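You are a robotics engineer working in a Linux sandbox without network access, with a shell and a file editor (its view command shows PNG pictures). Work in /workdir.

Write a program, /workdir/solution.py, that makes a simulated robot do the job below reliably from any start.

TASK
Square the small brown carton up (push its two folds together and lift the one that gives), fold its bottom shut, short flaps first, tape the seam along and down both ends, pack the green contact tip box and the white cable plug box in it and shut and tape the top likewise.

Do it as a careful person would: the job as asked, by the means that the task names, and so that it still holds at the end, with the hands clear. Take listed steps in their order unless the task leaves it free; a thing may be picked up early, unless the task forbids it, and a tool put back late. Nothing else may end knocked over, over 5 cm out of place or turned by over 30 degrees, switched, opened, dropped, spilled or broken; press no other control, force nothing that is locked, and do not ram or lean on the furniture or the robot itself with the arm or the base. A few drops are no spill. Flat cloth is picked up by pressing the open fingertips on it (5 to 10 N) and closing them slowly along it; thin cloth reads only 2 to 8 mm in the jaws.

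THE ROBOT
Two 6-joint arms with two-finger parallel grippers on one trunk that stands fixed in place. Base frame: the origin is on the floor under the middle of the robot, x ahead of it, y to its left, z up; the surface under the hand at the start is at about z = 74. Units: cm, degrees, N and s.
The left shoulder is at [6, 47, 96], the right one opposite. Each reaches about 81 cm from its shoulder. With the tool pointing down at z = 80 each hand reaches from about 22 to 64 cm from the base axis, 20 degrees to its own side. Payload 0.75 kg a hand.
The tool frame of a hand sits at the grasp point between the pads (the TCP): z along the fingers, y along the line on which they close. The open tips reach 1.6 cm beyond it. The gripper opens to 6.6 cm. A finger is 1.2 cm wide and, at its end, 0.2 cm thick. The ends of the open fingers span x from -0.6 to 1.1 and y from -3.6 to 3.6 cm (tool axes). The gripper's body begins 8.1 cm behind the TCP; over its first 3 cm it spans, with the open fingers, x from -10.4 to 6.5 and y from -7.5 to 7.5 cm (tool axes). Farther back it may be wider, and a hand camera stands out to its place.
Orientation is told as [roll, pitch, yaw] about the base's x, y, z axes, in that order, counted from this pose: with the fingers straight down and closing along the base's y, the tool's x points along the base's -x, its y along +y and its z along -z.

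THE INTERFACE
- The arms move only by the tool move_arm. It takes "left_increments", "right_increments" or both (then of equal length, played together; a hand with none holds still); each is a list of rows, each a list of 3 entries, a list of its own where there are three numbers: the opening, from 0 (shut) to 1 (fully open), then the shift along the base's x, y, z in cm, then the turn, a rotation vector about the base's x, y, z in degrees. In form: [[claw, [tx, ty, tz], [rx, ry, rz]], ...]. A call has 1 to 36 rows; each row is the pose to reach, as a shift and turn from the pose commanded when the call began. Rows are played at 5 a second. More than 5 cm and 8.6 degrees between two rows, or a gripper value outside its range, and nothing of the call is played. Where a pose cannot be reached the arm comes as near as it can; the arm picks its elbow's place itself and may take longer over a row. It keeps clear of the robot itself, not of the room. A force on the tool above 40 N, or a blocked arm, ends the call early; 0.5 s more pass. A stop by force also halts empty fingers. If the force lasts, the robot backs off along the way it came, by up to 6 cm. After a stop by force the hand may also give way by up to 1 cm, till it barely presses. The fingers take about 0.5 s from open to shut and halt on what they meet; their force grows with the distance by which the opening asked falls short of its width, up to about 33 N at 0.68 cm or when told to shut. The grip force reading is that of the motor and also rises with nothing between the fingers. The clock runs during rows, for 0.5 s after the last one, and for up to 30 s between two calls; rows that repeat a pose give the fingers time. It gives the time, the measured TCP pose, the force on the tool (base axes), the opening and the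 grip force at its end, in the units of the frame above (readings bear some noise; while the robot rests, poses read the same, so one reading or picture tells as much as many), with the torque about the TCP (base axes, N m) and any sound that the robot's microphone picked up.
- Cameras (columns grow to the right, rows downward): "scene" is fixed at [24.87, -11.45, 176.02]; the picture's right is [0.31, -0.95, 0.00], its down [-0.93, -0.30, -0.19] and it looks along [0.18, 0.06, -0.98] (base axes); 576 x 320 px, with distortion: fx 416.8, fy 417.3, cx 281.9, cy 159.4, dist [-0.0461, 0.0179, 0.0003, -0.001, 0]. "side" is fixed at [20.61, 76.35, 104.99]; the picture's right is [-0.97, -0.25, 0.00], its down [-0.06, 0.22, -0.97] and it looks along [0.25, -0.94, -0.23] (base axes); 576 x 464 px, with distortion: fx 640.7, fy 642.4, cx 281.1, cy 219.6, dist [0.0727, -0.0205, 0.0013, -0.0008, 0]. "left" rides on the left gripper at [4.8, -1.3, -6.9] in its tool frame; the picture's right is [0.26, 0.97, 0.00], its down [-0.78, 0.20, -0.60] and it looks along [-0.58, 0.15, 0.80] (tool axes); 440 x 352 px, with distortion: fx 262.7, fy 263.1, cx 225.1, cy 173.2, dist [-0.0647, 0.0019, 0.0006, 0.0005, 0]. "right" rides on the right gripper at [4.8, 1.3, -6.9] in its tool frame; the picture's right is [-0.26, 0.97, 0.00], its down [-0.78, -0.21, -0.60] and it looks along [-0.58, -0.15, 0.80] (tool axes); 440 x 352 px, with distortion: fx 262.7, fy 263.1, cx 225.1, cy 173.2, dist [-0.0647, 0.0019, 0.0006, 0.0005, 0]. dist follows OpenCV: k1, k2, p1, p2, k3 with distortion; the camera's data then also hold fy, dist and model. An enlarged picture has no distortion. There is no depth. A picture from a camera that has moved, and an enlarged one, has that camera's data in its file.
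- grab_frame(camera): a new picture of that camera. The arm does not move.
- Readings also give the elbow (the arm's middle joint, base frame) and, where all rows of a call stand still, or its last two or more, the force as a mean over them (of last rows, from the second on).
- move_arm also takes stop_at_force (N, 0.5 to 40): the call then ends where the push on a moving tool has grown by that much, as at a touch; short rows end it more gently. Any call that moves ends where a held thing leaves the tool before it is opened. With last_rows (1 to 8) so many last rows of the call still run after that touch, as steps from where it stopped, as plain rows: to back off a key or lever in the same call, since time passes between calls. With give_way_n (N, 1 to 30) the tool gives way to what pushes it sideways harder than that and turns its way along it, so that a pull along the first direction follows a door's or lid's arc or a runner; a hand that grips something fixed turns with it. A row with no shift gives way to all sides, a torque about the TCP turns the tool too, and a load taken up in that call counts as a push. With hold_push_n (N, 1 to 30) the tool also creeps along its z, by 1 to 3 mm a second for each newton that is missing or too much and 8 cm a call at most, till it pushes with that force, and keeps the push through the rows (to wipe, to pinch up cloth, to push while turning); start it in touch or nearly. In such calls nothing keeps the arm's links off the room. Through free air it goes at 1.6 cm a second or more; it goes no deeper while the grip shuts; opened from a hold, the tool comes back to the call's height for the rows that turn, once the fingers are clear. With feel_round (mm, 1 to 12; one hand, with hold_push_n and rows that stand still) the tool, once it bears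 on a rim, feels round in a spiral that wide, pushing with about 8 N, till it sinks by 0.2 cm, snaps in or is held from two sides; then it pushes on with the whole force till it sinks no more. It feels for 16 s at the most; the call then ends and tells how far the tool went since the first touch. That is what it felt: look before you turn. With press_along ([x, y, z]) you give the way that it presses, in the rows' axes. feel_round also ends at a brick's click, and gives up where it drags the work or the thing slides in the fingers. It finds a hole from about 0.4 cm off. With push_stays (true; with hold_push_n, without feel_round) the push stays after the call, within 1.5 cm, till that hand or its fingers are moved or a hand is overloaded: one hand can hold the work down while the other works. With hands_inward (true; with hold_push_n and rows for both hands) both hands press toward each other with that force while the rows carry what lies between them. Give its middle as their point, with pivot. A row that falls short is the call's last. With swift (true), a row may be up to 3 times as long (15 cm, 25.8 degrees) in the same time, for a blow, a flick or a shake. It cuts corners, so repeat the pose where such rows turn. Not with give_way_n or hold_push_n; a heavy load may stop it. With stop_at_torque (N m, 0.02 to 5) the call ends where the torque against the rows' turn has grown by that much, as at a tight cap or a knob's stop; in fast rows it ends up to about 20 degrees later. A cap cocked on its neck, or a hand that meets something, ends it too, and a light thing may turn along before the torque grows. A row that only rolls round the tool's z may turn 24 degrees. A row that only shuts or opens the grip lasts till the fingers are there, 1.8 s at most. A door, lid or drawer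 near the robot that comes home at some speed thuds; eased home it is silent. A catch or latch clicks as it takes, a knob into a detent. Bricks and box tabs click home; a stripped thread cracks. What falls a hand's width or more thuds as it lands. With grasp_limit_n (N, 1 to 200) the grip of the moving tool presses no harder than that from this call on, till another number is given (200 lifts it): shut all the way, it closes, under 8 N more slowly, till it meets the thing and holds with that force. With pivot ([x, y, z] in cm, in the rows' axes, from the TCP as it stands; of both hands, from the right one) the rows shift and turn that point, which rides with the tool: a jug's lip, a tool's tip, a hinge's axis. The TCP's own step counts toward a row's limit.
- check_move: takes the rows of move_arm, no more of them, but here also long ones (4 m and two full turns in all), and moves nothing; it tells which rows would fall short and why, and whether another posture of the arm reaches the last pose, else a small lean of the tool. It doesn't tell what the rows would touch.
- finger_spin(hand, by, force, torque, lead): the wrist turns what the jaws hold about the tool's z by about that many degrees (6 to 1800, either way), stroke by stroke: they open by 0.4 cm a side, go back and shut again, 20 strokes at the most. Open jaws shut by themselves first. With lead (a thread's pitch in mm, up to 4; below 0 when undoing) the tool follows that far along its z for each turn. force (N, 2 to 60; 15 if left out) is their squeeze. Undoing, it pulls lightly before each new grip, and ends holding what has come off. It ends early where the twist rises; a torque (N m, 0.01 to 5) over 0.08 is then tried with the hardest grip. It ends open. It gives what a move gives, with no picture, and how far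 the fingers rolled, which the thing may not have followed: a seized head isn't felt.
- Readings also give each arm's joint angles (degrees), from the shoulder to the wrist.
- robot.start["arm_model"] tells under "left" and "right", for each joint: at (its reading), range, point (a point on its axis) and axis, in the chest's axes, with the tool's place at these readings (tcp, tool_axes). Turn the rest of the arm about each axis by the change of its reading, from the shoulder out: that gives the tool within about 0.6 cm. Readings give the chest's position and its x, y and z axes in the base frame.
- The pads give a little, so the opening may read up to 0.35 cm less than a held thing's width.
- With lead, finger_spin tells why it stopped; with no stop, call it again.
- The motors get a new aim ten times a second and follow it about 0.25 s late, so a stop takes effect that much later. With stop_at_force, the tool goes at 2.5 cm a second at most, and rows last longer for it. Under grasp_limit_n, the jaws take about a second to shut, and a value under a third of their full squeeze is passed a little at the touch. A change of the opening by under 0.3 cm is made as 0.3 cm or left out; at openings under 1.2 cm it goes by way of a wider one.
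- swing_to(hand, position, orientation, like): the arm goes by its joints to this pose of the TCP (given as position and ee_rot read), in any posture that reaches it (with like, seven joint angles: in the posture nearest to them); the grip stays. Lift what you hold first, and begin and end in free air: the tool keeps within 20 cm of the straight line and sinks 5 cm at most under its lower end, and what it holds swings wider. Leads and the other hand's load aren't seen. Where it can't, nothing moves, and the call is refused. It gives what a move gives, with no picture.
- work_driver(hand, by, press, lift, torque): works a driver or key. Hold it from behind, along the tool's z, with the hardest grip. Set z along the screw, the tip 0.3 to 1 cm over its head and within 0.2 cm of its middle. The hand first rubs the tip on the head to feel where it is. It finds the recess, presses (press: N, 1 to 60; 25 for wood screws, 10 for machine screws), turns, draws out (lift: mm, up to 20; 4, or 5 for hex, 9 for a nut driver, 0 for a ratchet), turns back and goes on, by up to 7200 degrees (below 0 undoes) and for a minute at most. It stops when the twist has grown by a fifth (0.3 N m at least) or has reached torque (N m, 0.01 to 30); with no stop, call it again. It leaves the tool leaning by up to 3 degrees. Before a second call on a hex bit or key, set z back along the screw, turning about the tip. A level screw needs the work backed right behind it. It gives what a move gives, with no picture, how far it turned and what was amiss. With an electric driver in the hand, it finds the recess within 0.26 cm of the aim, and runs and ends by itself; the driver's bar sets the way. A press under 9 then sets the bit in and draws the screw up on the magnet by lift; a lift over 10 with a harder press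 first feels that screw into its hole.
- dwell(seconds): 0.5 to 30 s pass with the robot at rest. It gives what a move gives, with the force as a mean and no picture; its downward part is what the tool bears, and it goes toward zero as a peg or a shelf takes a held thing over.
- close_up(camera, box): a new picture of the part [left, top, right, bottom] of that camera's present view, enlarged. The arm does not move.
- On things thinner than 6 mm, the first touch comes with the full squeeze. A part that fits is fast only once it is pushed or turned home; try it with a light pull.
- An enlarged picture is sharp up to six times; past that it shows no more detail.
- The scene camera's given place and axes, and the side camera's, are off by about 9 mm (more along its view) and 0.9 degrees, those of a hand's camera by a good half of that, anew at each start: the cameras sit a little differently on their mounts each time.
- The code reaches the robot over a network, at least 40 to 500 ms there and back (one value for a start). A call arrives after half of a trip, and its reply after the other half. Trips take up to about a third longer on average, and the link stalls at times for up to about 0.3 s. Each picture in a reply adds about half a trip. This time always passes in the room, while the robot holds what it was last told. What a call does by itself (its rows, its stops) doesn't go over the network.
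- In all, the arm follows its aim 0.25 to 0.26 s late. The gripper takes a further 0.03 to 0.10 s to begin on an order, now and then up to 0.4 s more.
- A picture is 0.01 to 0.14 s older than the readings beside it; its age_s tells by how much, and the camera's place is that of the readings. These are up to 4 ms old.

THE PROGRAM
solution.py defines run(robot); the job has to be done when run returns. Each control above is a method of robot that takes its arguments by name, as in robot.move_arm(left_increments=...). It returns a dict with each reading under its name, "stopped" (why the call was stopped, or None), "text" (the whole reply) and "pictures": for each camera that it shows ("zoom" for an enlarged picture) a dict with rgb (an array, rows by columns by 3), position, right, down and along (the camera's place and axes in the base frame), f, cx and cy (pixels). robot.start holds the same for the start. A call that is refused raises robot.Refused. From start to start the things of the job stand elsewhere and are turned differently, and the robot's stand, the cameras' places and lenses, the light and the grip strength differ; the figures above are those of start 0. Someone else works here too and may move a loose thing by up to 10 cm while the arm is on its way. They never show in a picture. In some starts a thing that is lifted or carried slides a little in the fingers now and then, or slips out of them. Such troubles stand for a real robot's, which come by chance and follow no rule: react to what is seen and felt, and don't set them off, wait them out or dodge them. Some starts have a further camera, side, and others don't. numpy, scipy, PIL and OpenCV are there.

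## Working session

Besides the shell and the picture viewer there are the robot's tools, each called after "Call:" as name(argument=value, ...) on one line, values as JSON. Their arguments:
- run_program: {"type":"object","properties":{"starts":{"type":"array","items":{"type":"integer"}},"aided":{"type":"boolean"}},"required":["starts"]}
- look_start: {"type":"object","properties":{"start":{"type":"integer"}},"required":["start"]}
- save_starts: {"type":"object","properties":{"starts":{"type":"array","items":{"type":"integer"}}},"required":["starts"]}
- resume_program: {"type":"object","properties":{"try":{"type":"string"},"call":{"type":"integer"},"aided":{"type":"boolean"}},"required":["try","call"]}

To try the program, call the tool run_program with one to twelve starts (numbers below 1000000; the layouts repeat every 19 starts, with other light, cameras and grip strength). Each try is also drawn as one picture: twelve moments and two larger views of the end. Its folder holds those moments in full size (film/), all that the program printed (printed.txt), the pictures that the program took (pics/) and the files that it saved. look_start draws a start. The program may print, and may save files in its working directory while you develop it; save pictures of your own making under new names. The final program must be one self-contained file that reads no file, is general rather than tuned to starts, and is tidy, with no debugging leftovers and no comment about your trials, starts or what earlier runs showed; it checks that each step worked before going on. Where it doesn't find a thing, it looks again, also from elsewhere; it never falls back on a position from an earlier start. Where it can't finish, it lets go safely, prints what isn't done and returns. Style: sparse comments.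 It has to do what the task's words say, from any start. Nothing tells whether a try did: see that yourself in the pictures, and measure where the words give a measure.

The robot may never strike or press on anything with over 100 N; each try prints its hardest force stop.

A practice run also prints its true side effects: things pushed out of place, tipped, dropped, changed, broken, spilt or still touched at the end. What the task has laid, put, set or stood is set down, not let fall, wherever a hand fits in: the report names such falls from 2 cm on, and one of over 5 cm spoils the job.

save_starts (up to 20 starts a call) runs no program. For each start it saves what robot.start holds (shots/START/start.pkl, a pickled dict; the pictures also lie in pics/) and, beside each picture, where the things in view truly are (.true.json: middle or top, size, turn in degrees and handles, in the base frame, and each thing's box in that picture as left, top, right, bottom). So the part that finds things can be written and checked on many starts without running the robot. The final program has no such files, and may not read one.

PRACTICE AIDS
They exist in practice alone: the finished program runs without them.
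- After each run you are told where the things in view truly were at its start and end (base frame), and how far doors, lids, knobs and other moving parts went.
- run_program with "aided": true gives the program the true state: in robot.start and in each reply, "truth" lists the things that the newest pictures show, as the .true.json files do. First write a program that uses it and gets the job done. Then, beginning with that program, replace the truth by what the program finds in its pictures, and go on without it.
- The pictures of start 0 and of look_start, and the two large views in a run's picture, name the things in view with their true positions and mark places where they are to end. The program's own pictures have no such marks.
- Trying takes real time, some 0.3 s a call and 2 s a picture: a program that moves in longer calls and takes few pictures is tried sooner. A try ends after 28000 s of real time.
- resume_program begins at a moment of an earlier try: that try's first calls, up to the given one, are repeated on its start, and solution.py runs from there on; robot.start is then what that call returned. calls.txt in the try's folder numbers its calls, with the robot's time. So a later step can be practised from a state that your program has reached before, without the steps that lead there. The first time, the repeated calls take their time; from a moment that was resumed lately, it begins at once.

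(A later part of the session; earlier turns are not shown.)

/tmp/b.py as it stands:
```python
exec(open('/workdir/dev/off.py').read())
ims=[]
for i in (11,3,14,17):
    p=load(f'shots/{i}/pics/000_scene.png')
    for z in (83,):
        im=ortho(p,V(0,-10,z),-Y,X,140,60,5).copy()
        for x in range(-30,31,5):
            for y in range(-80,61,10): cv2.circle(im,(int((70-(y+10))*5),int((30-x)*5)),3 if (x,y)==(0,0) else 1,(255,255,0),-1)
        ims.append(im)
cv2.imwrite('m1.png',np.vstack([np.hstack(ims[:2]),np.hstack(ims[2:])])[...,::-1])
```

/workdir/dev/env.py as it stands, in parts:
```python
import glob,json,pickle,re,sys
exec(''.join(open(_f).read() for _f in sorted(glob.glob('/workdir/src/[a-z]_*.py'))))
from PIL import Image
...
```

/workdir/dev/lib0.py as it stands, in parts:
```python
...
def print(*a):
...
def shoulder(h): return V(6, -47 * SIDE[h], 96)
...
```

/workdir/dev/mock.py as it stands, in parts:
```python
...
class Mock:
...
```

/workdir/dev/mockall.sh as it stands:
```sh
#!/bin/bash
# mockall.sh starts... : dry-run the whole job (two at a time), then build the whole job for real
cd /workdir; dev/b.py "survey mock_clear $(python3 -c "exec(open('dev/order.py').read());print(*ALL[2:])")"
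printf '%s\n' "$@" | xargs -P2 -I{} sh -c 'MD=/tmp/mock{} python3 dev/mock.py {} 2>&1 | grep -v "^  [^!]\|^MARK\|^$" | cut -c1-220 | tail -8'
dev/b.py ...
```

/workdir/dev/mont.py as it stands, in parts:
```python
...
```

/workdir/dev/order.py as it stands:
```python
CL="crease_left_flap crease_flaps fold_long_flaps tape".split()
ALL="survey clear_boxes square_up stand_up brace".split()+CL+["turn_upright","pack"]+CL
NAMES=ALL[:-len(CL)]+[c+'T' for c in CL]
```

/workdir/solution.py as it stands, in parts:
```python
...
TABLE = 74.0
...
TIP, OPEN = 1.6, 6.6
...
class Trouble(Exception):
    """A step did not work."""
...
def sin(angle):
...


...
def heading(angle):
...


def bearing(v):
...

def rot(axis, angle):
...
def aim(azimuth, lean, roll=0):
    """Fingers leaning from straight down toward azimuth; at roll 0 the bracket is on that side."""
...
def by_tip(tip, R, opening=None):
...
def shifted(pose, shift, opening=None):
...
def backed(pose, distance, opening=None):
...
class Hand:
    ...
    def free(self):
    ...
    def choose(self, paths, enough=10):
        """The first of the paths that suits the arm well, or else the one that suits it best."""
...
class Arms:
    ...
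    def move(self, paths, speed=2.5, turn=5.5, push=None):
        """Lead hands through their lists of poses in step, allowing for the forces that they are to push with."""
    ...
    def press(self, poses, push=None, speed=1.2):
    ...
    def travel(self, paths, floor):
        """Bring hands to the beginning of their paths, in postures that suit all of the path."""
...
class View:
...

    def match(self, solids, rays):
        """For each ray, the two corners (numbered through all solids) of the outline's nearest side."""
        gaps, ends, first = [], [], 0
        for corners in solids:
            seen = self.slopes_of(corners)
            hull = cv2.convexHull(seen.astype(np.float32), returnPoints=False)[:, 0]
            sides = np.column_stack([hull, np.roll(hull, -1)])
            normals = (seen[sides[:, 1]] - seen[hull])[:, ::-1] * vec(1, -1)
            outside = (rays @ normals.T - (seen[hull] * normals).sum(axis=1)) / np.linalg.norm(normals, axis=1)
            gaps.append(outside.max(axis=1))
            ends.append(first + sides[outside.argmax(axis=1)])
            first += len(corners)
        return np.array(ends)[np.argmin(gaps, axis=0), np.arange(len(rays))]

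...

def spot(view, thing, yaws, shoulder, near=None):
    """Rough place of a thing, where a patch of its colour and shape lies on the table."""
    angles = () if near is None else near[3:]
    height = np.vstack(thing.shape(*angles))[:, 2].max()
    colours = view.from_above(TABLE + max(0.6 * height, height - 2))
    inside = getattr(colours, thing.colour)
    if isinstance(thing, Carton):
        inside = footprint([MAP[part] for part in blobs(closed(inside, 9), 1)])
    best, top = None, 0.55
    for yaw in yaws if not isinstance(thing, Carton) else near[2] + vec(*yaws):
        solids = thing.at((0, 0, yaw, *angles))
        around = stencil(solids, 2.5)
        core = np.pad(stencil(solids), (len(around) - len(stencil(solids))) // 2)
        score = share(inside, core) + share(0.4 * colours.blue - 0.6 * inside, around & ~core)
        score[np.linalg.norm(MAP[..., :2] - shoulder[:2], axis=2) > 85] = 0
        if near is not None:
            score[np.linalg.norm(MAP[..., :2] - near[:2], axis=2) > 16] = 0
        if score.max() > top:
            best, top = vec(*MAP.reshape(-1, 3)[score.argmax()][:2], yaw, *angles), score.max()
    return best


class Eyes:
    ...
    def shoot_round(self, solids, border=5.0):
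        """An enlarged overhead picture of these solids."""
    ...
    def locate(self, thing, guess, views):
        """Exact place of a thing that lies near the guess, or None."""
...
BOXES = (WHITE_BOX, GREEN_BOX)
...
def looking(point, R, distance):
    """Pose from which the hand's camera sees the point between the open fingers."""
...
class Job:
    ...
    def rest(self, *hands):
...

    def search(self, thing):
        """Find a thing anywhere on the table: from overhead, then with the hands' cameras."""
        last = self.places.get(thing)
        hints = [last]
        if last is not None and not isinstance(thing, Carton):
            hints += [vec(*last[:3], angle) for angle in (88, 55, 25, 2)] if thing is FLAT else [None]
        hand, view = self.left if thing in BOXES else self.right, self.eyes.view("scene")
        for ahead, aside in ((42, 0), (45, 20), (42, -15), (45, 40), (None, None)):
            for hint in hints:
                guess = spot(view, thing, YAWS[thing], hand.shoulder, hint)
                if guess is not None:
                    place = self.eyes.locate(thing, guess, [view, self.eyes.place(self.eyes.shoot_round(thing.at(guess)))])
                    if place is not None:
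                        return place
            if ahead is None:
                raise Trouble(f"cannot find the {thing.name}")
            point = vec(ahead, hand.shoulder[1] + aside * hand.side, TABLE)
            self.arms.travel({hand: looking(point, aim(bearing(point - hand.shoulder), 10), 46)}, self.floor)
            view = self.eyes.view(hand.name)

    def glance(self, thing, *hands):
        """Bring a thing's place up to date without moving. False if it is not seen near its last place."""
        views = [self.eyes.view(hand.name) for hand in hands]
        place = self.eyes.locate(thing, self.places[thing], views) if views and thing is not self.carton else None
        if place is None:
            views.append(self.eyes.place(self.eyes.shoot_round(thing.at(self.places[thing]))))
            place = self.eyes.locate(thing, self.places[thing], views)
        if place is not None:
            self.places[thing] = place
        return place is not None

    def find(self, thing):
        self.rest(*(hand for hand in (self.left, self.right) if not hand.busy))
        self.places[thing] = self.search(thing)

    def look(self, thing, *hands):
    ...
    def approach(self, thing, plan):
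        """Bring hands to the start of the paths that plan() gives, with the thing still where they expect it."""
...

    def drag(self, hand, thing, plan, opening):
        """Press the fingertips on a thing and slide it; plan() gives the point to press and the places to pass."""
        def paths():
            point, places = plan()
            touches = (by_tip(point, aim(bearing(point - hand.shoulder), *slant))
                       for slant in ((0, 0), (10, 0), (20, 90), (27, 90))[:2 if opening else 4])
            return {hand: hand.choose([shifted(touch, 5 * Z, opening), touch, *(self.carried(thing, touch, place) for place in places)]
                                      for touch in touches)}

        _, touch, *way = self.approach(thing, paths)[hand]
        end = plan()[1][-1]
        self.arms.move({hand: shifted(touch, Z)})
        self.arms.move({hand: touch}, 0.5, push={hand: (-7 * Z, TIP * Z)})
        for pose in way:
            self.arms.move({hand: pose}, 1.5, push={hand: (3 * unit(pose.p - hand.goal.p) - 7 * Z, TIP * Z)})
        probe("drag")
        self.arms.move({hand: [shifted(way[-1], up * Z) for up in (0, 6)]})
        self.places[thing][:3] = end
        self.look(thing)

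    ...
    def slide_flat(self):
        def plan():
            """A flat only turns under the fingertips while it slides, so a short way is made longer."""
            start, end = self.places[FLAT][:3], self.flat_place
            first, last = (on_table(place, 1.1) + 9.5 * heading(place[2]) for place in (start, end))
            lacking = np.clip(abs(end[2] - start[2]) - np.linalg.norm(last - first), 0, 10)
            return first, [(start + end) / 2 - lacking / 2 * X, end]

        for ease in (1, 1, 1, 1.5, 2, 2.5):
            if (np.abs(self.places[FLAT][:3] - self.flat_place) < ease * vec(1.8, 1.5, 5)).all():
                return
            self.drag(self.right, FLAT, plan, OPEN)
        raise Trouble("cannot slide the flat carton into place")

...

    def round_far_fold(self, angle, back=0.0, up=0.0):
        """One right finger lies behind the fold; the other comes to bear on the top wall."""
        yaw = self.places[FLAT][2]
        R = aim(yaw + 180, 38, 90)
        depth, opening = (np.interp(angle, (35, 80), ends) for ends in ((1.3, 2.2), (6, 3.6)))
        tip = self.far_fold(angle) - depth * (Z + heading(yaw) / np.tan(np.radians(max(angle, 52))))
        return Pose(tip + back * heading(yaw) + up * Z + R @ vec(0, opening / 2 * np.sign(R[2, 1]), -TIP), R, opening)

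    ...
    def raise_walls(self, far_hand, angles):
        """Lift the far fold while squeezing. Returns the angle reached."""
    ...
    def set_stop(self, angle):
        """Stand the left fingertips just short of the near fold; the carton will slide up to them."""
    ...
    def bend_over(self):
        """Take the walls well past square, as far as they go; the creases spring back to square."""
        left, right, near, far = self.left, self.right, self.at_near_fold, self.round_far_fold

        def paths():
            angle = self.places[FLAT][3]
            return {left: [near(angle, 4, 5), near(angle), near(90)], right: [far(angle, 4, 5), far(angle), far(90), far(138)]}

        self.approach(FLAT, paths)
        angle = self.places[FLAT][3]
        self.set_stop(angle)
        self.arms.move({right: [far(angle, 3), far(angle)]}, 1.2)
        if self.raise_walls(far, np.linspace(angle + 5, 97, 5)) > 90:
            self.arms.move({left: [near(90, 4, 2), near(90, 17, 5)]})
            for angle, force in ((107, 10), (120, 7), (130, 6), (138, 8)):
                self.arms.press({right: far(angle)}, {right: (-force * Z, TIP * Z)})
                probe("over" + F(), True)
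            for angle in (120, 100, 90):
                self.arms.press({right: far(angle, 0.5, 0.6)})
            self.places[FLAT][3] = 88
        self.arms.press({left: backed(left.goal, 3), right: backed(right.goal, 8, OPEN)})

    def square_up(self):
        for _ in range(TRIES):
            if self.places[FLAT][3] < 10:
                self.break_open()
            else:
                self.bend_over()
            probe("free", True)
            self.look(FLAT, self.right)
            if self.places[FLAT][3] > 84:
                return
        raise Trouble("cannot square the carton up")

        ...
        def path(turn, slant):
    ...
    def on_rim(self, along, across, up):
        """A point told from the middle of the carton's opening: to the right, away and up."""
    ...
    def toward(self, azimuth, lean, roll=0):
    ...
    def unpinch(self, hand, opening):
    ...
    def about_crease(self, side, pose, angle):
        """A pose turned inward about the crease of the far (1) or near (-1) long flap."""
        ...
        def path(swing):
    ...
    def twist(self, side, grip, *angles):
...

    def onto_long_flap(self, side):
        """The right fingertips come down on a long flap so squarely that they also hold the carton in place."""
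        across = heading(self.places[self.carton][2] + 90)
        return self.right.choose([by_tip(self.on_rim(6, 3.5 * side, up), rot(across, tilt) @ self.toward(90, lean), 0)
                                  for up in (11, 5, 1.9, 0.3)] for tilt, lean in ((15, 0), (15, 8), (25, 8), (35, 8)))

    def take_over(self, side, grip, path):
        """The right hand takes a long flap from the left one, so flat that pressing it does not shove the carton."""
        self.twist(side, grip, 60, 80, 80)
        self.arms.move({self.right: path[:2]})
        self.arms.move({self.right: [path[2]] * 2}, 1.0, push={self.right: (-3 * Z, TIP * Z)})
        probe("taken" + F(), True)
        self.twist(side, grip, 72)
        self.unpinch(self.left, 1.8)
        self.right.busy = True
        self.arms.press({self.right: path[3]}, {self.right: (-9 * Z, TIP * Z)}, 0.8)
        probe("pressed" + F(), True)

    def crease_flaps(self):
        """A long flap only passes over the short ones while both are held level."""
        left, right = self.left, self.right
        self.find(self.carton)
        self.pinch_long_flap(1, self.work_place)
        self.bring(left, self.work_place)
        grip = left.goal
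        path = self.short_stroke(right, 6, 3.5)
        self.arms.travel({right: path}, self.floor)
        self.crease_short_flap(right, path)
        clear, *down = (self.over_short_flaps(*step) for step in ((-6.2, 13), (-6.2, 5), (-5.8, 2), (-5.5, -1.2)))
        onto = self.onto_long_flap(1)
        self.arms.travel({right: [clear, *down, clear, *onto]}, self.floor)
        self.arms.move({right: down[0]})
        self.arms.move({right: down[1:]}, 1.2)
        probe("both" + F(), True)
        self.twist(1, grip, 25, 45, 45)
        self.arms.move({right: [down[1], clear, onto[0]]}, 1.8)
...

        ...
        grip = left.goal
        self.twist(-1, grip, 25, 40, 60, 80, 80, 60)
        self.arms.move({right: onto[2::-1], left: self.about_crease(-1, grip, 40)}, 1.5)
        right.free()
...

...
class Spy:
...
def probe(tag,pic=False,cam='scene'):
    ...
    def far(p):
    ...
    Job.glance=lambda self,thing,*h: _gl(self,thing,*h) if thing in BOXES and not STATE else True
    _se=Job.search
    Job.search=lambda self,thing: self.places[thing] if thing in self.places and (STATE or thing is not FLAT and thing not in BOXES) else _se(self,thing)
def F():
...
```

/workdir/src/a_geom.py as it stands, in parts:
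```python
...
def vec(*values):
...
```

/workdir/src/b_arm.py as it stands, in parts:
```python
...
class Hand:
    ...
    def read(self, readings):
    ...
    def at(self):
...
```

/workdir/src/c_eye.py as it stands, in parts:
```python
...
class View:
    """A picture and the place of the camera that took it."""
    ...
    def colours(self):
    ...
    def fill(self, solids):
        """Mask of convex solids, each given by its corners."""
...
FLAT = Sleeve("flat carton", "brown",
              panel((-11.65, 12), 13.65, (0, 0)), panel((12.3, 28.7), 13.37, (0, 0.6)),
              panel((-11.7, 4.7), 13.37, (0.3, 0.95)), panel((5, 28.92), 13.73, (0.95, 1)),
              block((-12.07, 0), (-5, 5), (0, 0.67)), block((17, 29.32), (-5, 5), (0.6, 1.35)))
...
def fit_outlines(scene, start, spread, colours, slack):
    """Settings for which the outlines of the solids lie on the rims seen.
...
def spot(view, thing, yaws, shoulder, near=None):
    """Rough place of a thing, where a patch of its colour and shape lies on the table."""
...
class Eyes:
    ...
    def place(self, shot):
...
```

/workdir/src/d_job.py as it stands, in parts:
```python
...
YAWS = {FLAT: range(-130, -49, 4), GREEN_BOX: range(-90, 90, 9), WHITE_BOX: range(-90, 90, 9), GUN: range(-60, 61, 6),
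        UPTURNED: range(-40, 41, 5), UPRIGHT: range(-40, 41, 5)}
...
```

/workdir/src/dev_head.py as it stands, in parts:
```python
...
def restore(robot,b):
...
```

```bash
cd /workdir && ls runs/092_start3/pics | grep png | tail -32 | tr '\n' ' '; grep -h -A3 " 97  F" runs/09[0-2]*/log.txt runs/08[89]*/log.txt | grep -v "^--" | cut -c1-150 | sed 's/l\[[^]]*\]//g' | head -60
```

```text
161_left.png 162_right.png 163_zoom.png 169_scene.png 171_scene.png 173_scene.png 175_scene.png 177_scene.png 182_scene.png 184_scene.png 186_scene.png 188_scene.png 193_scene.png 194_right.png 195_zoom.png 199_scene.png 200_zoom.png 202_left.png 203_right.png 204_zoom.png 212_scene.png 214_scene.png 216_scene.png 218_scene.png 220_scene.png 223_scene.png 225_scene.png 227_scene.png 229_scene.png 234_scene.png 235_right.png 236_zoom.png    127 97  F  r[-5. -5. 19.]  r[-0.29  0.35 -0.83] W97.4 c:[47.2, -6.8, 74.5] y-86.0 t2
   130 over F  r[-3.  2. 17.]  r[-0.21  0.63 -0.57] W109.1 c:[47.2, -6.7, 74.2] y-86.0 t0
  >> 131 stopped in row 4 (right hand): the held thing left the tool; the commanded pose is now the measured one
   133 over F  r[ 0. -0. -3.]  r[-0.33 -0.18 -1.51] W128.4 c:[47.2, -8.7, 74.2] y-87.0 t0
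   127 97  F  r[-7. -9. 23.]  r[-0.07  0.42 -0.08] W99.0 c:[43.2, -9.6, 74.5] y-86.0 t2
  >> 129 stopped in row 4 (right hand): the held thing left the tool; the commanded pose is now the measured one
   131 over F  r[ 7.  6. 10.]  r[-0.13  0.22 -0.08] W107.3 c:[43.2, -9.6, 74.2] y-86.0 t0
   133 over F  r[-4.  0.  7.]  r[-0.16  0.5  -0.14] W120.9 c:[43.2, -9.6, 74.2] y-86.0 t0
   165 97  F  r[ -7. -14.  22.]  r[ 0.33 -0.36 -0.21] W101.6 c:[43.6, -9.9, 74.2] y-86.0 t0
   168 over F  r[-6. -3.  1.]  r[-0.61 -0.42 -2.82] W128.5 c:[43.0, -14.2, 74.2] y-85.0 t0
   170 over F  r[-6. -3.  2.]  r[-0.5  -0.39 -2.08] W133.6 c:[43.1, -12.3, 74.2] y-85.0 t0
   172 over F  r[-5. -7. 11.]  r[ 0.02 -0.24 -0.7 ] W135.0 c:[43.5, -10.4, 74.2] y-84.0 t0
   142 97  F  r[-5. -6. 19.]  r[-0.07  0.61 -0.43] W100.2 c:[43.8, -10.5, 74.5] y-88.0 t2
   145 over F  r[-3.  2. 17.]  r[-0.17  0.68 -0.47] W109.9 c:[43.8, -10.5, 74.2] y-88.0 t0 leftT:4
  >> 146 stopped in row 4 (right hand): the held thing left the tool; the commanded pose is now the measured one
   148 over F  r[-1.  0. -3.]  r[-0.19 -0.26 -1.26] W128.3 c:[43.8, -12.4, 74.2] y-89.0 t0
   168 97  F  r[-8. -4. 21.]  r[-0.12  0.69 -0.27] W99.3 c:[48.8, -5.5, 74.5] y-91.0 t2
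   171 over F  r[-3.  2. 18.]  r[-0.16  0.75 -0.29] W108.4 c:[48.8, -5.5, 74.2] y-91.0 t0
  >> 172 stopped in row 4 (right hand): the held thing left the tool; the commanded pose is now the measured one
   174 over F  r[ 0. -0. -2.]  r[-0.31 -0.36 -1.93] W131.1 c:[48.6, -8.5, 74.2] y-91.0 t0
   138 97  F  r[-7. -6. 20.]  r[-0.1   0.48 -0.31] W99.6 c:[43.4, -3.1, 74.5] y-87.0 t2
   141 over F  r[-3.  1. 18.]  r[-0.1   0.47 -0.39] W108.7 c:[43.4, -3.1, 74.2] y-87.0 t0
  >> 142 stopped in row 4 (right hand): the held thing left the tool; the commanded pose is now the measured one
   144 over F  r[-1.  0. -3.]  r[-0.19 -0.3  -1.71] W129.8 c:[43.4, -5.5, 74.2] y-87.0 t0
   139 97  F  r[-5. -5. 20.]  r[-0.23  0.49 -0.77] W97.7 c:[47.2, -5.6, 74.5] y-87.0 t2
   142 over F  r[-4.  2. 17.]  r[-0.21  0.73 -0.59] W109.2 c:[47.2, -5.5, 74.2] y-87.0 t0
  >> 143 stopped in row 4 (right hand): the held thing left the tool; the commanded pose is now the measured one
   145 over F  r[-1. -0. -4.]  r[-0.2  -0.33 -1.64] W128.7 c:[47.3, -7.9, 74.2] y-87.0 t0
   142 97  F  r[-4. -4. 21.]  r[-0.15  0.82 -0.44] W99.2 c:[45.0, -10.7, 74.5] y-89.0 t2
   145 over F  r[-3.  2. 17.]  r[-0.14  0.72 -0.32] W108.4 c:[45.0, -10.7, 74.2] y-89.0 t0
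  >> 146 stopped in row 4 (right hand): the held thing left the tool; the commanded pose is now the measured one
   148 over F  r[ 1.  1. -3.]  r[-0.13 -0.33 -1.24] W128.0 c:[44.9, -13.1, 74.2] y-89.0 t0
   151 97  F  r[-4. -4. 19.]  r[-0.03  0.69 -0.22] W99.4 c:[49.4, -6.0, 74.5] y-92.0 t2
  >> 152 stopped in row 1 (right hand): the held thing left the tool; the commanded pose is now the measured one
  >> 153 stopped in row 3 (right hand): the held thing left the tool; the commanded pose is now the measured one
   156 over F  r[-6. -6.  5.]  r[ 0.   -0.76 -1.74] W48.5 c:[49.2, 7.9, 74.2] y-90.0 t0 leftB:2
   193 97  F  r[-8. -5.  0.]  r[-1.27 -0.09 -4.6 ] W2.0 c:[47.2, 15.8, 74.2] y-85.0 t0
   196 over F  r[-7. -7. -0.]  r[-0.71 -0.73 -4.72] W2.0 c:[47.0, 16.2, 74.2] y-85.0 t0
   198 over F  r[-9. -7.  0.]  r[-0.52 -0.6  -3.48] W2.0 c:[47.0, 16.2, 74.2] y-85.0 t0
   200 over F  r[-10.  -7.   1.]  r[-0.46 -0.57 -3.1 ] W2.0 c:[47.0, 16.2, 74.2] y-85.0 t0
   131 97  F  r[-7. -5. 19.]  r[-0.22  0.42 -0.53] W97.4 c:[44.9, -10.1, 74.5] y-93.0 t2
   134 over F  r[-4.  0. 18.]  r[-0.18  0.54 -0.26] W107.8 c:[44.9, -10.1, 74.2] y-93.0 t0
  >> 135 stopped in row 4 (right hand): the held thing left the tool; the commanded pose is now the measured one
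   137 over F  r[-1. -1. -3.]  r[-0.28 -0.37 -1.3 ] W128.6 c:[44.6, -12.6, 74.2] y-93.0 t0
   142 97  F  r[-3. -5. 19.]  r[-0.12  0.57 -0.31] W98.7 c:[44.5, -2.1, 74.6] y-90.0 t2
   145 over F  r[-4.  1. 17.]  r[-0.11  0.66 -0.22] W107.5 c:[44.4, -2.1, 74.2] y-90.0 t0
  >> 146 stopped in row 4 (right hand): the held thing left the tool; the commanded pose is now the measured one
   148 over F  r[ 2.  0. -3.]  r[ 0.06 -0.4  -1.6 ] W129.6 c:[44.4, -5.0, 74.2] y-89.0 t0
   158 97  F  r[-0. -1. 25.]  r[ 0.14  0.53 -0.28] W105.0 blue bus bar:[56.0, 1.5, 46.6] y-90.0 t0 c:[46.8, -3.8, 75
   161 over F  r[-1.  2. 17.]  r[-0.1   0.61 -0.63] W110.1 c:[46.6, -3.7, 74.2] y-86.0 t0
  >> 162 stopped in row 4 (right hand): the held thing left the tool; the commanded pose is now the measured one
   164 over F  r[ 2.  1. -2.]  r[-0.07 -0.21 -1.61] W128.7 c:[46.6, -5.6, 74.2] y-85.0 t0
   125 97  F  r[-8. -8. 20.]  r[ 0.02  0.63 -0.05] W99.5 c:[44.1, -3.3, 74.5] y-88.0 t2
  >> 126 stopped in row 1 (right hand): the held thing left the tool; the commanded pose is now the measured one
FAILED the arm was stopped: stopped in row 1 (right hand): the held thing left the tool; the commanded pose is now the measured one @ square_up>bend_o
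```

```bash
cd /workdir && sed -n '/MARK stand_up/,$p' runs/092_start13/log.txt | cut -c1-220; grep lay runs/092_start13/log.txt; python3 dev/mont.py m1.png 3 1 $(ls runs/092_start13/pics/*scene.png | tail -5) $(ls runs/092_start13/film/*.png | tail -1)
```

```text
MARK stand_up 200
  see 203 carto 2 None near [ 38. -15. -68.   4.  -1.   2.  -0.] 
  see 206 carto 2 [ 38.1 -14.6 -67.6   4.5  -1.6   1.8  -0.4] [-0.4 -0.3 -0.6]
  see 209 carto 2 [ 37.9 -14.6 -67.5   5.   -2.2   1.8  -0.4] [-0.5 -0.4 -0.5]
   213 pinched 0.25 l[ 0.08 -0.02 -0.44] r[-0.17  0.11  0.05] W85.6 c:[46.6, -11.2, 87.7] y112.0 t90
   215 twisted l[ 0.08 -0.02 -0.44] r[-0.1   0.1   0.24] W90.3 c:[46.6, -10.9, 87.6] y112.0 t90 rightB:50
   219 braced l[ 0.1  -0.01 -0.47] r[-0.16 -0.09  0.14] W87.4 c:[46.4, -10.8, 87.6] y112.0 t90 rightB:24
MARK brace 220
  see 224 carto 3 [ 37.7 -14.6 -67.7   2.6  -3.4   2.3   2.7] [-0.5 -1.   0.3]
   228  F l[-1.  5.  7.] r[ 6. -4. -1.] l[-0.11 -0.01  0.41] r[-0.1  -0.11 -0.36] W86.6 backB:-2 c:[46.8, -11.4, 87.6] y113.0 t90 rightB:66
   230  F l[ 2. -1.  8.] r[ 4. -1. -2.] l[-0.1  -0.2   0.75] r[-0.2   0.07 -0.36] W87.5 c:[46.3, -10.7, 87.6] y113.0 t90 rightB:117
   232  F l[-0. -0. -4.] r[ 4.  0. -1.] l[-0.04 -0.05 -0.45] r[-0.24  0.09 -0.31] W87.5 c:[45.2, -8.4, 87.6] y110.0 t90 rightB:62
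MARK crease_left_flap 234
  see 237 carto 2 [ 36.1 -12.  -70.5   2.4  -5.5   3.9   4.1] [-0.8 -1.  -0.5]
  see 242 carto 2 [ 36.3 -11.9 -70.4   2.4  -4.4   3.9   4.1] [-0.7 -0.9 -0.4]
   245 pinched 0.25 l[ 0.21 -0.17 -0.07] r[-0.43  0.08 -0.08] W86.8 c:[44.9, -8.5, 87.7] y111.0 t90 rightB:62
  see 246 carto 1 [ 36.  -12.1 -69.7   3.   -4.8   3.9   4. ] [-0.7 -0.9 -0.7]
  see 248 carto 1 [ 38.6 -14.7 -69.3   3.   -4.1   3.9   3.2] [-0.6 -0.9 -0.3]
   254  F l[-4.  4.  1.] r[10.  0.  4.] l[-0.03 -0.43 -0.06] r[ 0.57 -0.37  1.15] W87.3 c:[47.1, -11.6, 87.6] y108.0 t90 leftB:54 rightB:62
   256  F l[-2.  3.  2.] r[0. 1. 6.] l[-0.02 -0.43 -0.17] r[0.   0.44 0.69] W87.7 c:[47.1, -11.6, 87.6] y108.0 t90 leftB:120 rightB:62
   258  F l[-2.  2.  2.] r[-7.  0. -2.] l[ 0.01 -0.46 -0.08] r[-0.1  -0.32  0.37] W87.5 c:[47.3, -11.6, 87.6] y110.0 t90 leftB:64 rightB:62
   262 both F l[-0. -0.  2.] r[0. 4. 7.] l[ 0.04 -0.48 -0.12] r[-0.09  0.42  0.2 ] W90.9 backB:-3 c:[47.6, -11.5, 87.6] y112.0 t90 leftB:100 rightB:103
   264 twisted l[ 0.27 -0.08  0.93] r[ 0.02  0.25 -0.05] W89.0 backB:-4 backT:4 c:[47.5, -10.7, 87.6] y118.0 t90 frontB:39 frontT:-2 leftB:102 rightB:104
   267 twisted l[ 0.3  -0.09  2.16] r[ 0.11 -0.24 -0.25] W88.8 backT:2 c:[47.0, -12.0, 88.7] y112.0 t90 frontB:65 leftB:89 rightB:88
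  >> 269 stopped in row 5 (right hand): the force on the tool passed its limit at 40 N (the readings are from after the stop); the commanded pose is now the measured one
FAILED the arm was stopped: stopped in row 5 (right hand): the force on the tool passed its limit at 40 N (the readings are from after the stop); the commanded pose is now the measured one @ crease_flaps>take_over>move>p
  lay 26.33 [ 44.   -13.09 -90.  ] [ 39. -15. -68.] [ 39.    -3.11 -80.  ]
FAILED the arm was stopped: stopped in row 5 (right hand): the force on the tool passed its limit at 40 N (the readings are from after the stop); the commanded pose is now the measured one @ crease_flaps>take_over>move>play
```

View /workdir/m1.png

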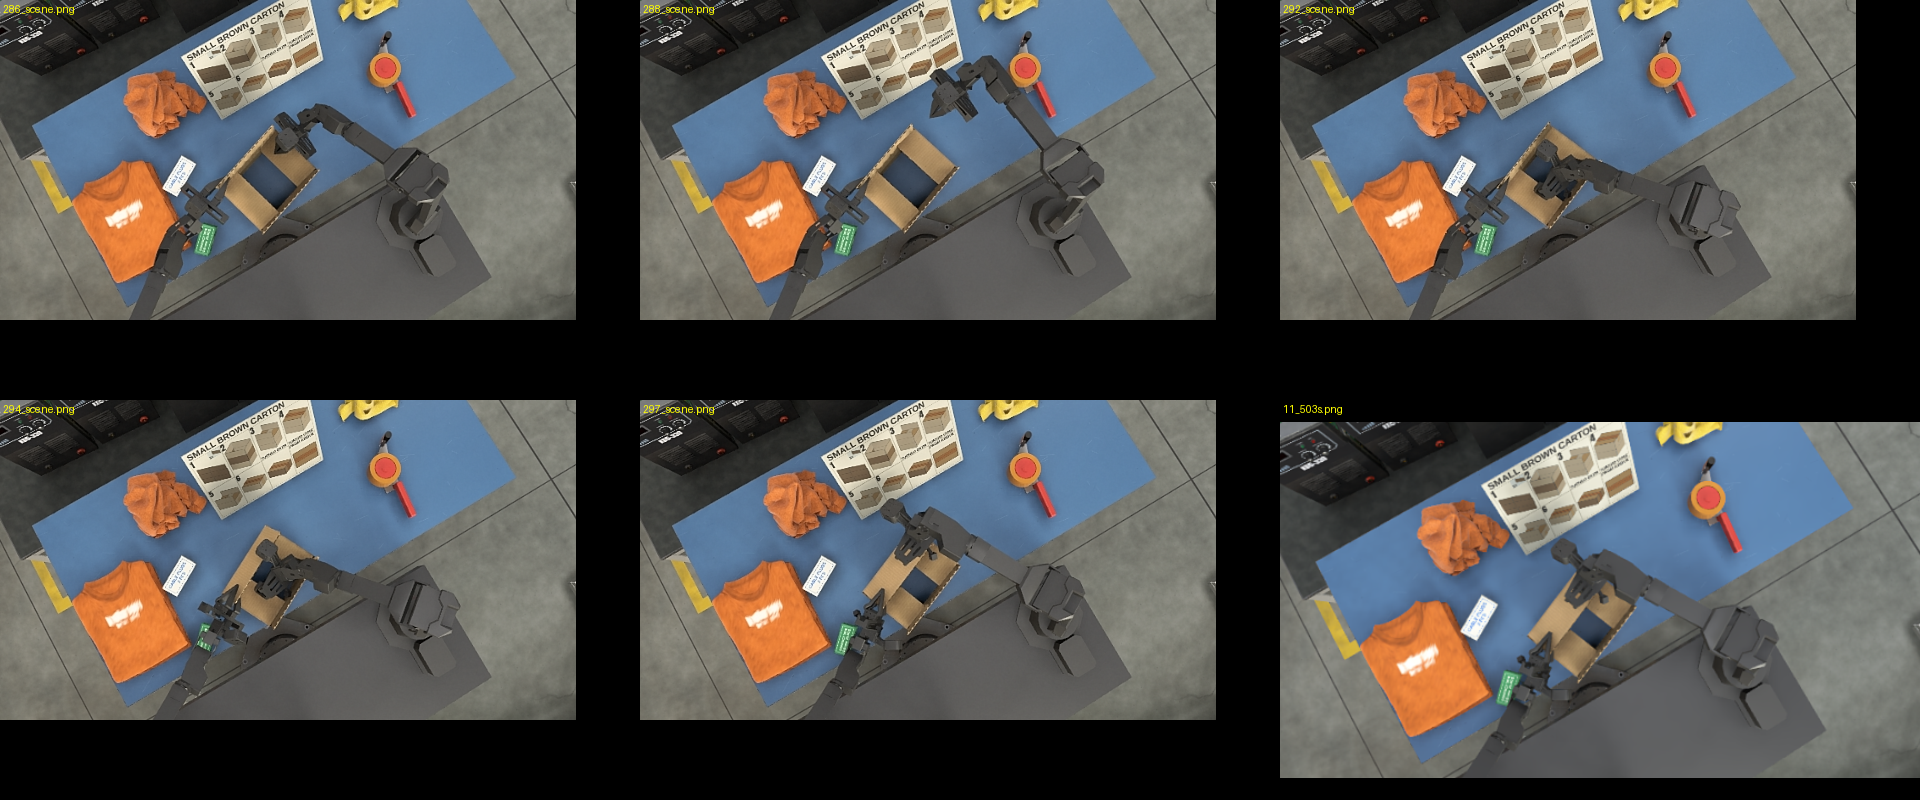

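```bash
cd /workdir && cat > /tmp/t1.py <<'E'
import glob,sys,json
from PIL import Image
exec(''.join(open(f).read() for f in sorted(glob.glob('/workdir/src/[a-z]_*.py'))+['/workdir/src/dev_head.py']))
def load(f):
    p=json.load(open(f.replace('.png','.json'))); p={k:(np.array(v) if isinstance(v,list) else v) for k,v in p.items()}; p['rgb']=np.array(Image.open(f).convert('RGB')); return p
class R: 
    start={}; Refused=Exception
j=restore(R,open('/workdir/runs/092_start3/state_clear_boxes.bin','rb').read())
V=[j.eyes.place(('scene',View(load(f'/workdir/runs/092_start3/pics/{n}.png')),None)) for n in('199_scene','200_zoom')]
for a in (88,70,55,40,25,12,2):
    t=time.time(); g=spot(V[0],FLAT,YAWS[FLAT],j.right.shoulder,vec(48,12,-90,a))
    if g is None: print(a,None); continue
    x,u,f=fit_outlines(lambda x:(V,[FLAT.at(x)]),g,vec(3,3,12,12),['brown'],3)
    print(a,g,x,u,round(f,2),[round(v.colours.blue[v.fill(FLAT.at(x))].mean(),3) for v in V],round(time.time()-t,1))
E
python3 /tmp/t1.py
```

```text
88 [ 49.33   6.67 -86.    88.  ] [ 47.99   8.36 -85.74  83.34] [0.02 0.12 0.14 0.43] 0.99 [np.float64(0.0), np.float64(0.0)] 0.5
70 [ 49.    11.33 -86.    70.  ] [ 47.83  10.44 -85.6   75.47] [0.09 1.15 0.13 4.57] 0.99 [np.float64(0.0), np.float64(0.0)] 0.4
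55 [ 48.  14. -86.  55.] [ 47.38  16.22 -85.64  46.79] [0.03 0.17 0.12 1.24] 0.99 [np.float64(0.0), np.float64(0.0)] 0.5
40 [ 47.33  16.67 -86.    40.  ] [ 47.24  17.84 -85.68  30.03] [0.03 0.08 0.12 1.57] 0.99 [np.float64(0.0), np.float64(0.0)] 0.5
25 [ 47.    17.67 -86.    25.  ] [ 47.24  17.86 -85.68  29.75] [0.03 0.08 0.12 1.62] 0.99 [np.float64(0.0), np.float64(0.0)] 0.5
12 [ 47.    17.33 -86.    12.  ] [ 47.23  17.85 -85.73  11.32] [0.03 0.08 0.11 1.61] 0.99 [np.float64(0.0), np.float64(0.0)] 0.6
2 [ 47.    17.33 -86.     2.  ] [ 47.23  17.84 -85.73  11.14] [0.03 0.08 0.11 1.58] 0.99 [np.float64(0.0), np.float64(0.0)] 0.5
```

```bash
cd /workdir && cat > dev/ed.py <<'E'
def sub(f,a,b,n=1):
    f=f if '/' in f else [x for x in __import__('glob').glob('/workdir/src/*.py') if x.split('/')[-1].startswith(f)][0]
    s=open(f).read(); assert s.count(a)>=1,(f,a); open(f,'w').write(s.replace(a,b) if n==0 else s.replace(a,b,n))
def between(f,a,b,new):
    f=[x for x in __import__('glob').glob('/workdir/src/*.py') if x.split('/')[-1].startswith(f)][0]
    s=open(f).read(); i=s.index(a); j=s.index(b,i) if b else len(s); open(f,'w').write(s[:i]+new+s[j:])
E
python3 - <<'E'
exec(open('/workdir/dev/ed.py').read())
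sub('c_','''    def match(self''','''    def agreement(self, thing, place):
        """Grows with how much of a thing's colour its outline takes in, and falls with the bare table in it."""
        inside = self.fill(thing.at(place))
        return int(getattr(self.colours, thing.colour)[inside].sum()) - 3 * int(self.colours.blue[inside].sum())

    def match(self''')
between('d_','    def search(self','    def glance','''    def search(self, thing):
        """Find a thing anywhere on the table: from overhead, then with the hands' cameras."""
        last = self.places.get(thing)
        hand, view = self.left if thing in BOXES else self.right, self.eyes.view("scene")
        for ahead, aside in ((42, 0), (45, 20), (42, -15), (45, 40), (None, None)):
            for within in (16, np.inf):
                guess = spot(view, thing, YAWS[thing], hand.shoulder, last, within)
                if guess is not None:
                    place = self.eyes.locate(thing, guess, [view, self.eyes.place(self.eyes.shoot_round(thing.at(guess)))])
                    if place is not None:
                        return place
            if ahead is None:
                raise Trouble(f"cannot find the {thing.name}")
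            view = self.view_of(hand, vec(ahead, hand.shoulder[1] + aside * hand.side, TABLE), 10)

    def view_of(self, hand, point, lean):
        self.arms.travel({hand: looking(point, aim(bearing(point - hand.shoulder), lean), 46)}, self.floor)
        return self.eyes.view(hand.name)

    def search_sleeve(self):
        """From overhead alone a lean of its walls looks like a shift, so also look at it from the side."""
        overhead = self.eyes.view("scene")
        guesses = [spot(overhead, FLAT, YAWS[FLAT], self.right.shoulder, vec(0, 0, 0, angle), np.inf) for angle in (88, 65, 40, 8)]
        guesses = [guess for guess in guesses if guess is not None]
        for lean in (20, 5) if guesses else ():
            view = self.view_of(self.right, np.vstack(FLAT.at(guesses[0])).mean(axis=0), lean)
            places = [place for guess in guesses if (place := self.eyes.locate(FLAT, guess, [overhead, view])) is not None]
            if places:
                return max(places, key=lambda place: view.agreement(FLAT, place))
        raise Trouble("cannot find the carton")

''')
sub('d_',"        self.places[thing] = self.search(thing)\n","        self.places[thing] = self.search_sleeve() if thing is FLAT else self.search(thing)\n")
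sub('c_',"def spot(view, thing, yaws, shoulder, near=None):","def spot(view, thing, yaws, shoulder, near, within):")
sub('c_',"near[:2], axis=2) > 16]","near[:2], axis=2) > within]")
sub('d_',"def drag(self, hand, thing, plan, opening):","def drag(self, hand, thing, plan, opening, above=5):")
sub('d_',"hand.choose([shifted(touch, 5 * Z, opening)","hand.choose([shifted(touch, above * Z, opening)")
sub('d_',"self.arms.move({hand: shifted(touch, Z)})\n        self.arms.move({hand: touch}, 0.5","self.arms.move({hand: shifted(touch, Z)}, 1.5)\n        self.arms.move({hand: touch}, 0.5")
sub('d_',"for up in (0, 6)]})","for up in (0, above + 1)]})")
sub('d_',"self.drag(self.right, FLAT, plan, OPEN)","self.drag(self.right, FLAT, plan, OPEN, 4 + 17 * sin(self.places[FLAT][3]))")
sub('d_','''    def round_far_fold(self, angle, back=0.0, up=0.0):
        """One right finger lies behind the fold; the other comes to bear on the top wall."""''','''    def round_far_fold(self, angle, back=0.0, up=0.0, gap=0.0):
        """One right finger lies behind the fold, or a gap away from it; the other comes to bear on the top wall."""''')
sub('d_',"R @ vec(0, opening / 2 * np.sign(R[2, 1]), -TIP), R, opening)","R @ vec(0, (opening - gap) / 2 * np.sign(R[2, 1]), -TIP), R, opening + gap)")
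between('d_','        self.approach(FLAT, paths)\n        angle = self.places','    def square_up','''        if self.places[FLAT][3] < 45 and abs(self.places[FLAT][1] - self.flat_place[1]) > 6:
            self.slide_flat()
        self.approach(FLAT, paths)
        angle = self.places[FLAT][3]
        self.set_stop(angle)
        self.arms.move({right: [far(angle, 3), far(angle)]}, 1.2)
        if self.raise_walls(far, np.linspace(angle + 5, 97, 5)) > 90 and right.at.p[2] > right.goal.p[2] - 1.6:
            right.busy = True
            self.arms.press({right: far(98, gap=0.8)}, {right: (-2 * heading(self.places[FLAT][2]) - 13 * Z, TIP * Z)})
            probe("gap" + F(), True)
            self.arms.move({left: [near(90, 4, 2), near(90, 17, 5)]})
            for angle, force in ((107, 10), (120, 7), (130, 6), (138, 8)):
                self.arms.press({right: far(angle, gap=0.8)}, {right: (-force * Z, TIP * Z)})
                probe("over" + F(), True)
                if angle < 110 and right.at.p[2] < right.goal.p[2] - 1.4:
                    break
            self.arms.move({right: [far(back, 0.5, 0.6, 0.8) for back in (120, 100, 90, 90) if back < angle]}, 1.0)
            right.free()
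            self.places[FLAT][3] = 88
        self.arms.press({left: backed(left.goal, 3), right: backed(right.goal, 8, OPEN)})

''')
between('e_','    def onto_long_flap','    def crease_flaps','''    def onto_long_flap(self, side):
        """The right fingertips come down on a long flap so squarely that they also hold the carton in place."""
        across = heading(self.places[self.carton][2] + 90)
        return self.right.choose([by_tip(self.on_rim(6, 3.5 * side, up), rot(across, tilt) @ self.toward(90, lean), 0)
                                  for up in (11, 5, 0.3)] for tilt, lean in ((15, 0), (15, 8), (25, 8), (35, 8)))

    def take_over(self, side, grip, path):
        """The right hand takes a long flap from the left one, so flat that pressing it does not shove the carton."""
        right = self.right
        self.twist(side, grip, 55, 72, 72)
        self.arms.move({right: path[:2]})
        for up in (3, 2.2, 1.6):
            self.arms.press({right: shifted(path[2], up * Z)}, {right: (-3 * Z, TIP * Z)}, 1.0)
            probe("taken" + F(), True)
            if right.at.p[2] > right.goal.p[2] + 0.1:
                break
        right.busy = True
        self.unpinch(self.left, 1.8)
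        self.arms.press({right: path[2]}, {right: (-9 * Z, TIP * Z)}, 0.8)
        probe("pressed" + F(), True)

''')
sub('e_',"self.arms.move({right: onto[2::-1], left: self.about_crease(-1, grip, 40)}, 1.5)","self.arms.move({right: [shifted(onto[2], 1.6 * Z), *onto[1::-1]], left: self.about_crease(-1, grip, 40)}, 1.5)")
sub('dev_head',"    _se=Job.search\n","    _se=Job.search; Job.search_sleeve=lambda self: self.places[FLAT]\n")
E
cat > /tmp/t2.py <<'E'
import sys; sys.argv=['x']; __name__='m'
exec(open('/workdir/dev/mock.py').read())
G={'MOCK':False,'__name__':'solution'}; exec(open('/workdir/solution.py').read(),G)
for st,place in ((3,(47,17.5,-86,29)),(3,(47,-5,-92,87)),(0,(44,-9,-80,60)),(11,(43,5,-95,2)),(0,(44,2,-90,75))):
    m=Mock(st); m.world[:6]=[(c,(205,170,125)) for c in FLAT.at(vec(*place))]; m.world=m.world[6:]+m.world[:6]
    j=G['JOB']=G['Job'](G['Spy'](m)); j.rest(j.left,j.right); print(place,j.search_sleeve())
E
dev/b.py ...; python3 /tmp/t2.py;  dev/mockall.sh 0 3 | grep -v name
```

```text
(47, 17.5, -86, 29) [ 47.09  17.47 -86.15  29.12]
(47, -5, -92, 87) [ 47.03  -4.98 -91.97  86.73]
(44, -9, -80, 60) [ 44.01  -9.02 -80.01  59.99]
(43, 5, -95, 2) [ 42.97   4.92 -95.09   2.53]
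(44, 2, -90, 75) [ 44.01   2.01 -89.93  74.83]
== 0 rows 4093
== 3 rows 3993
```

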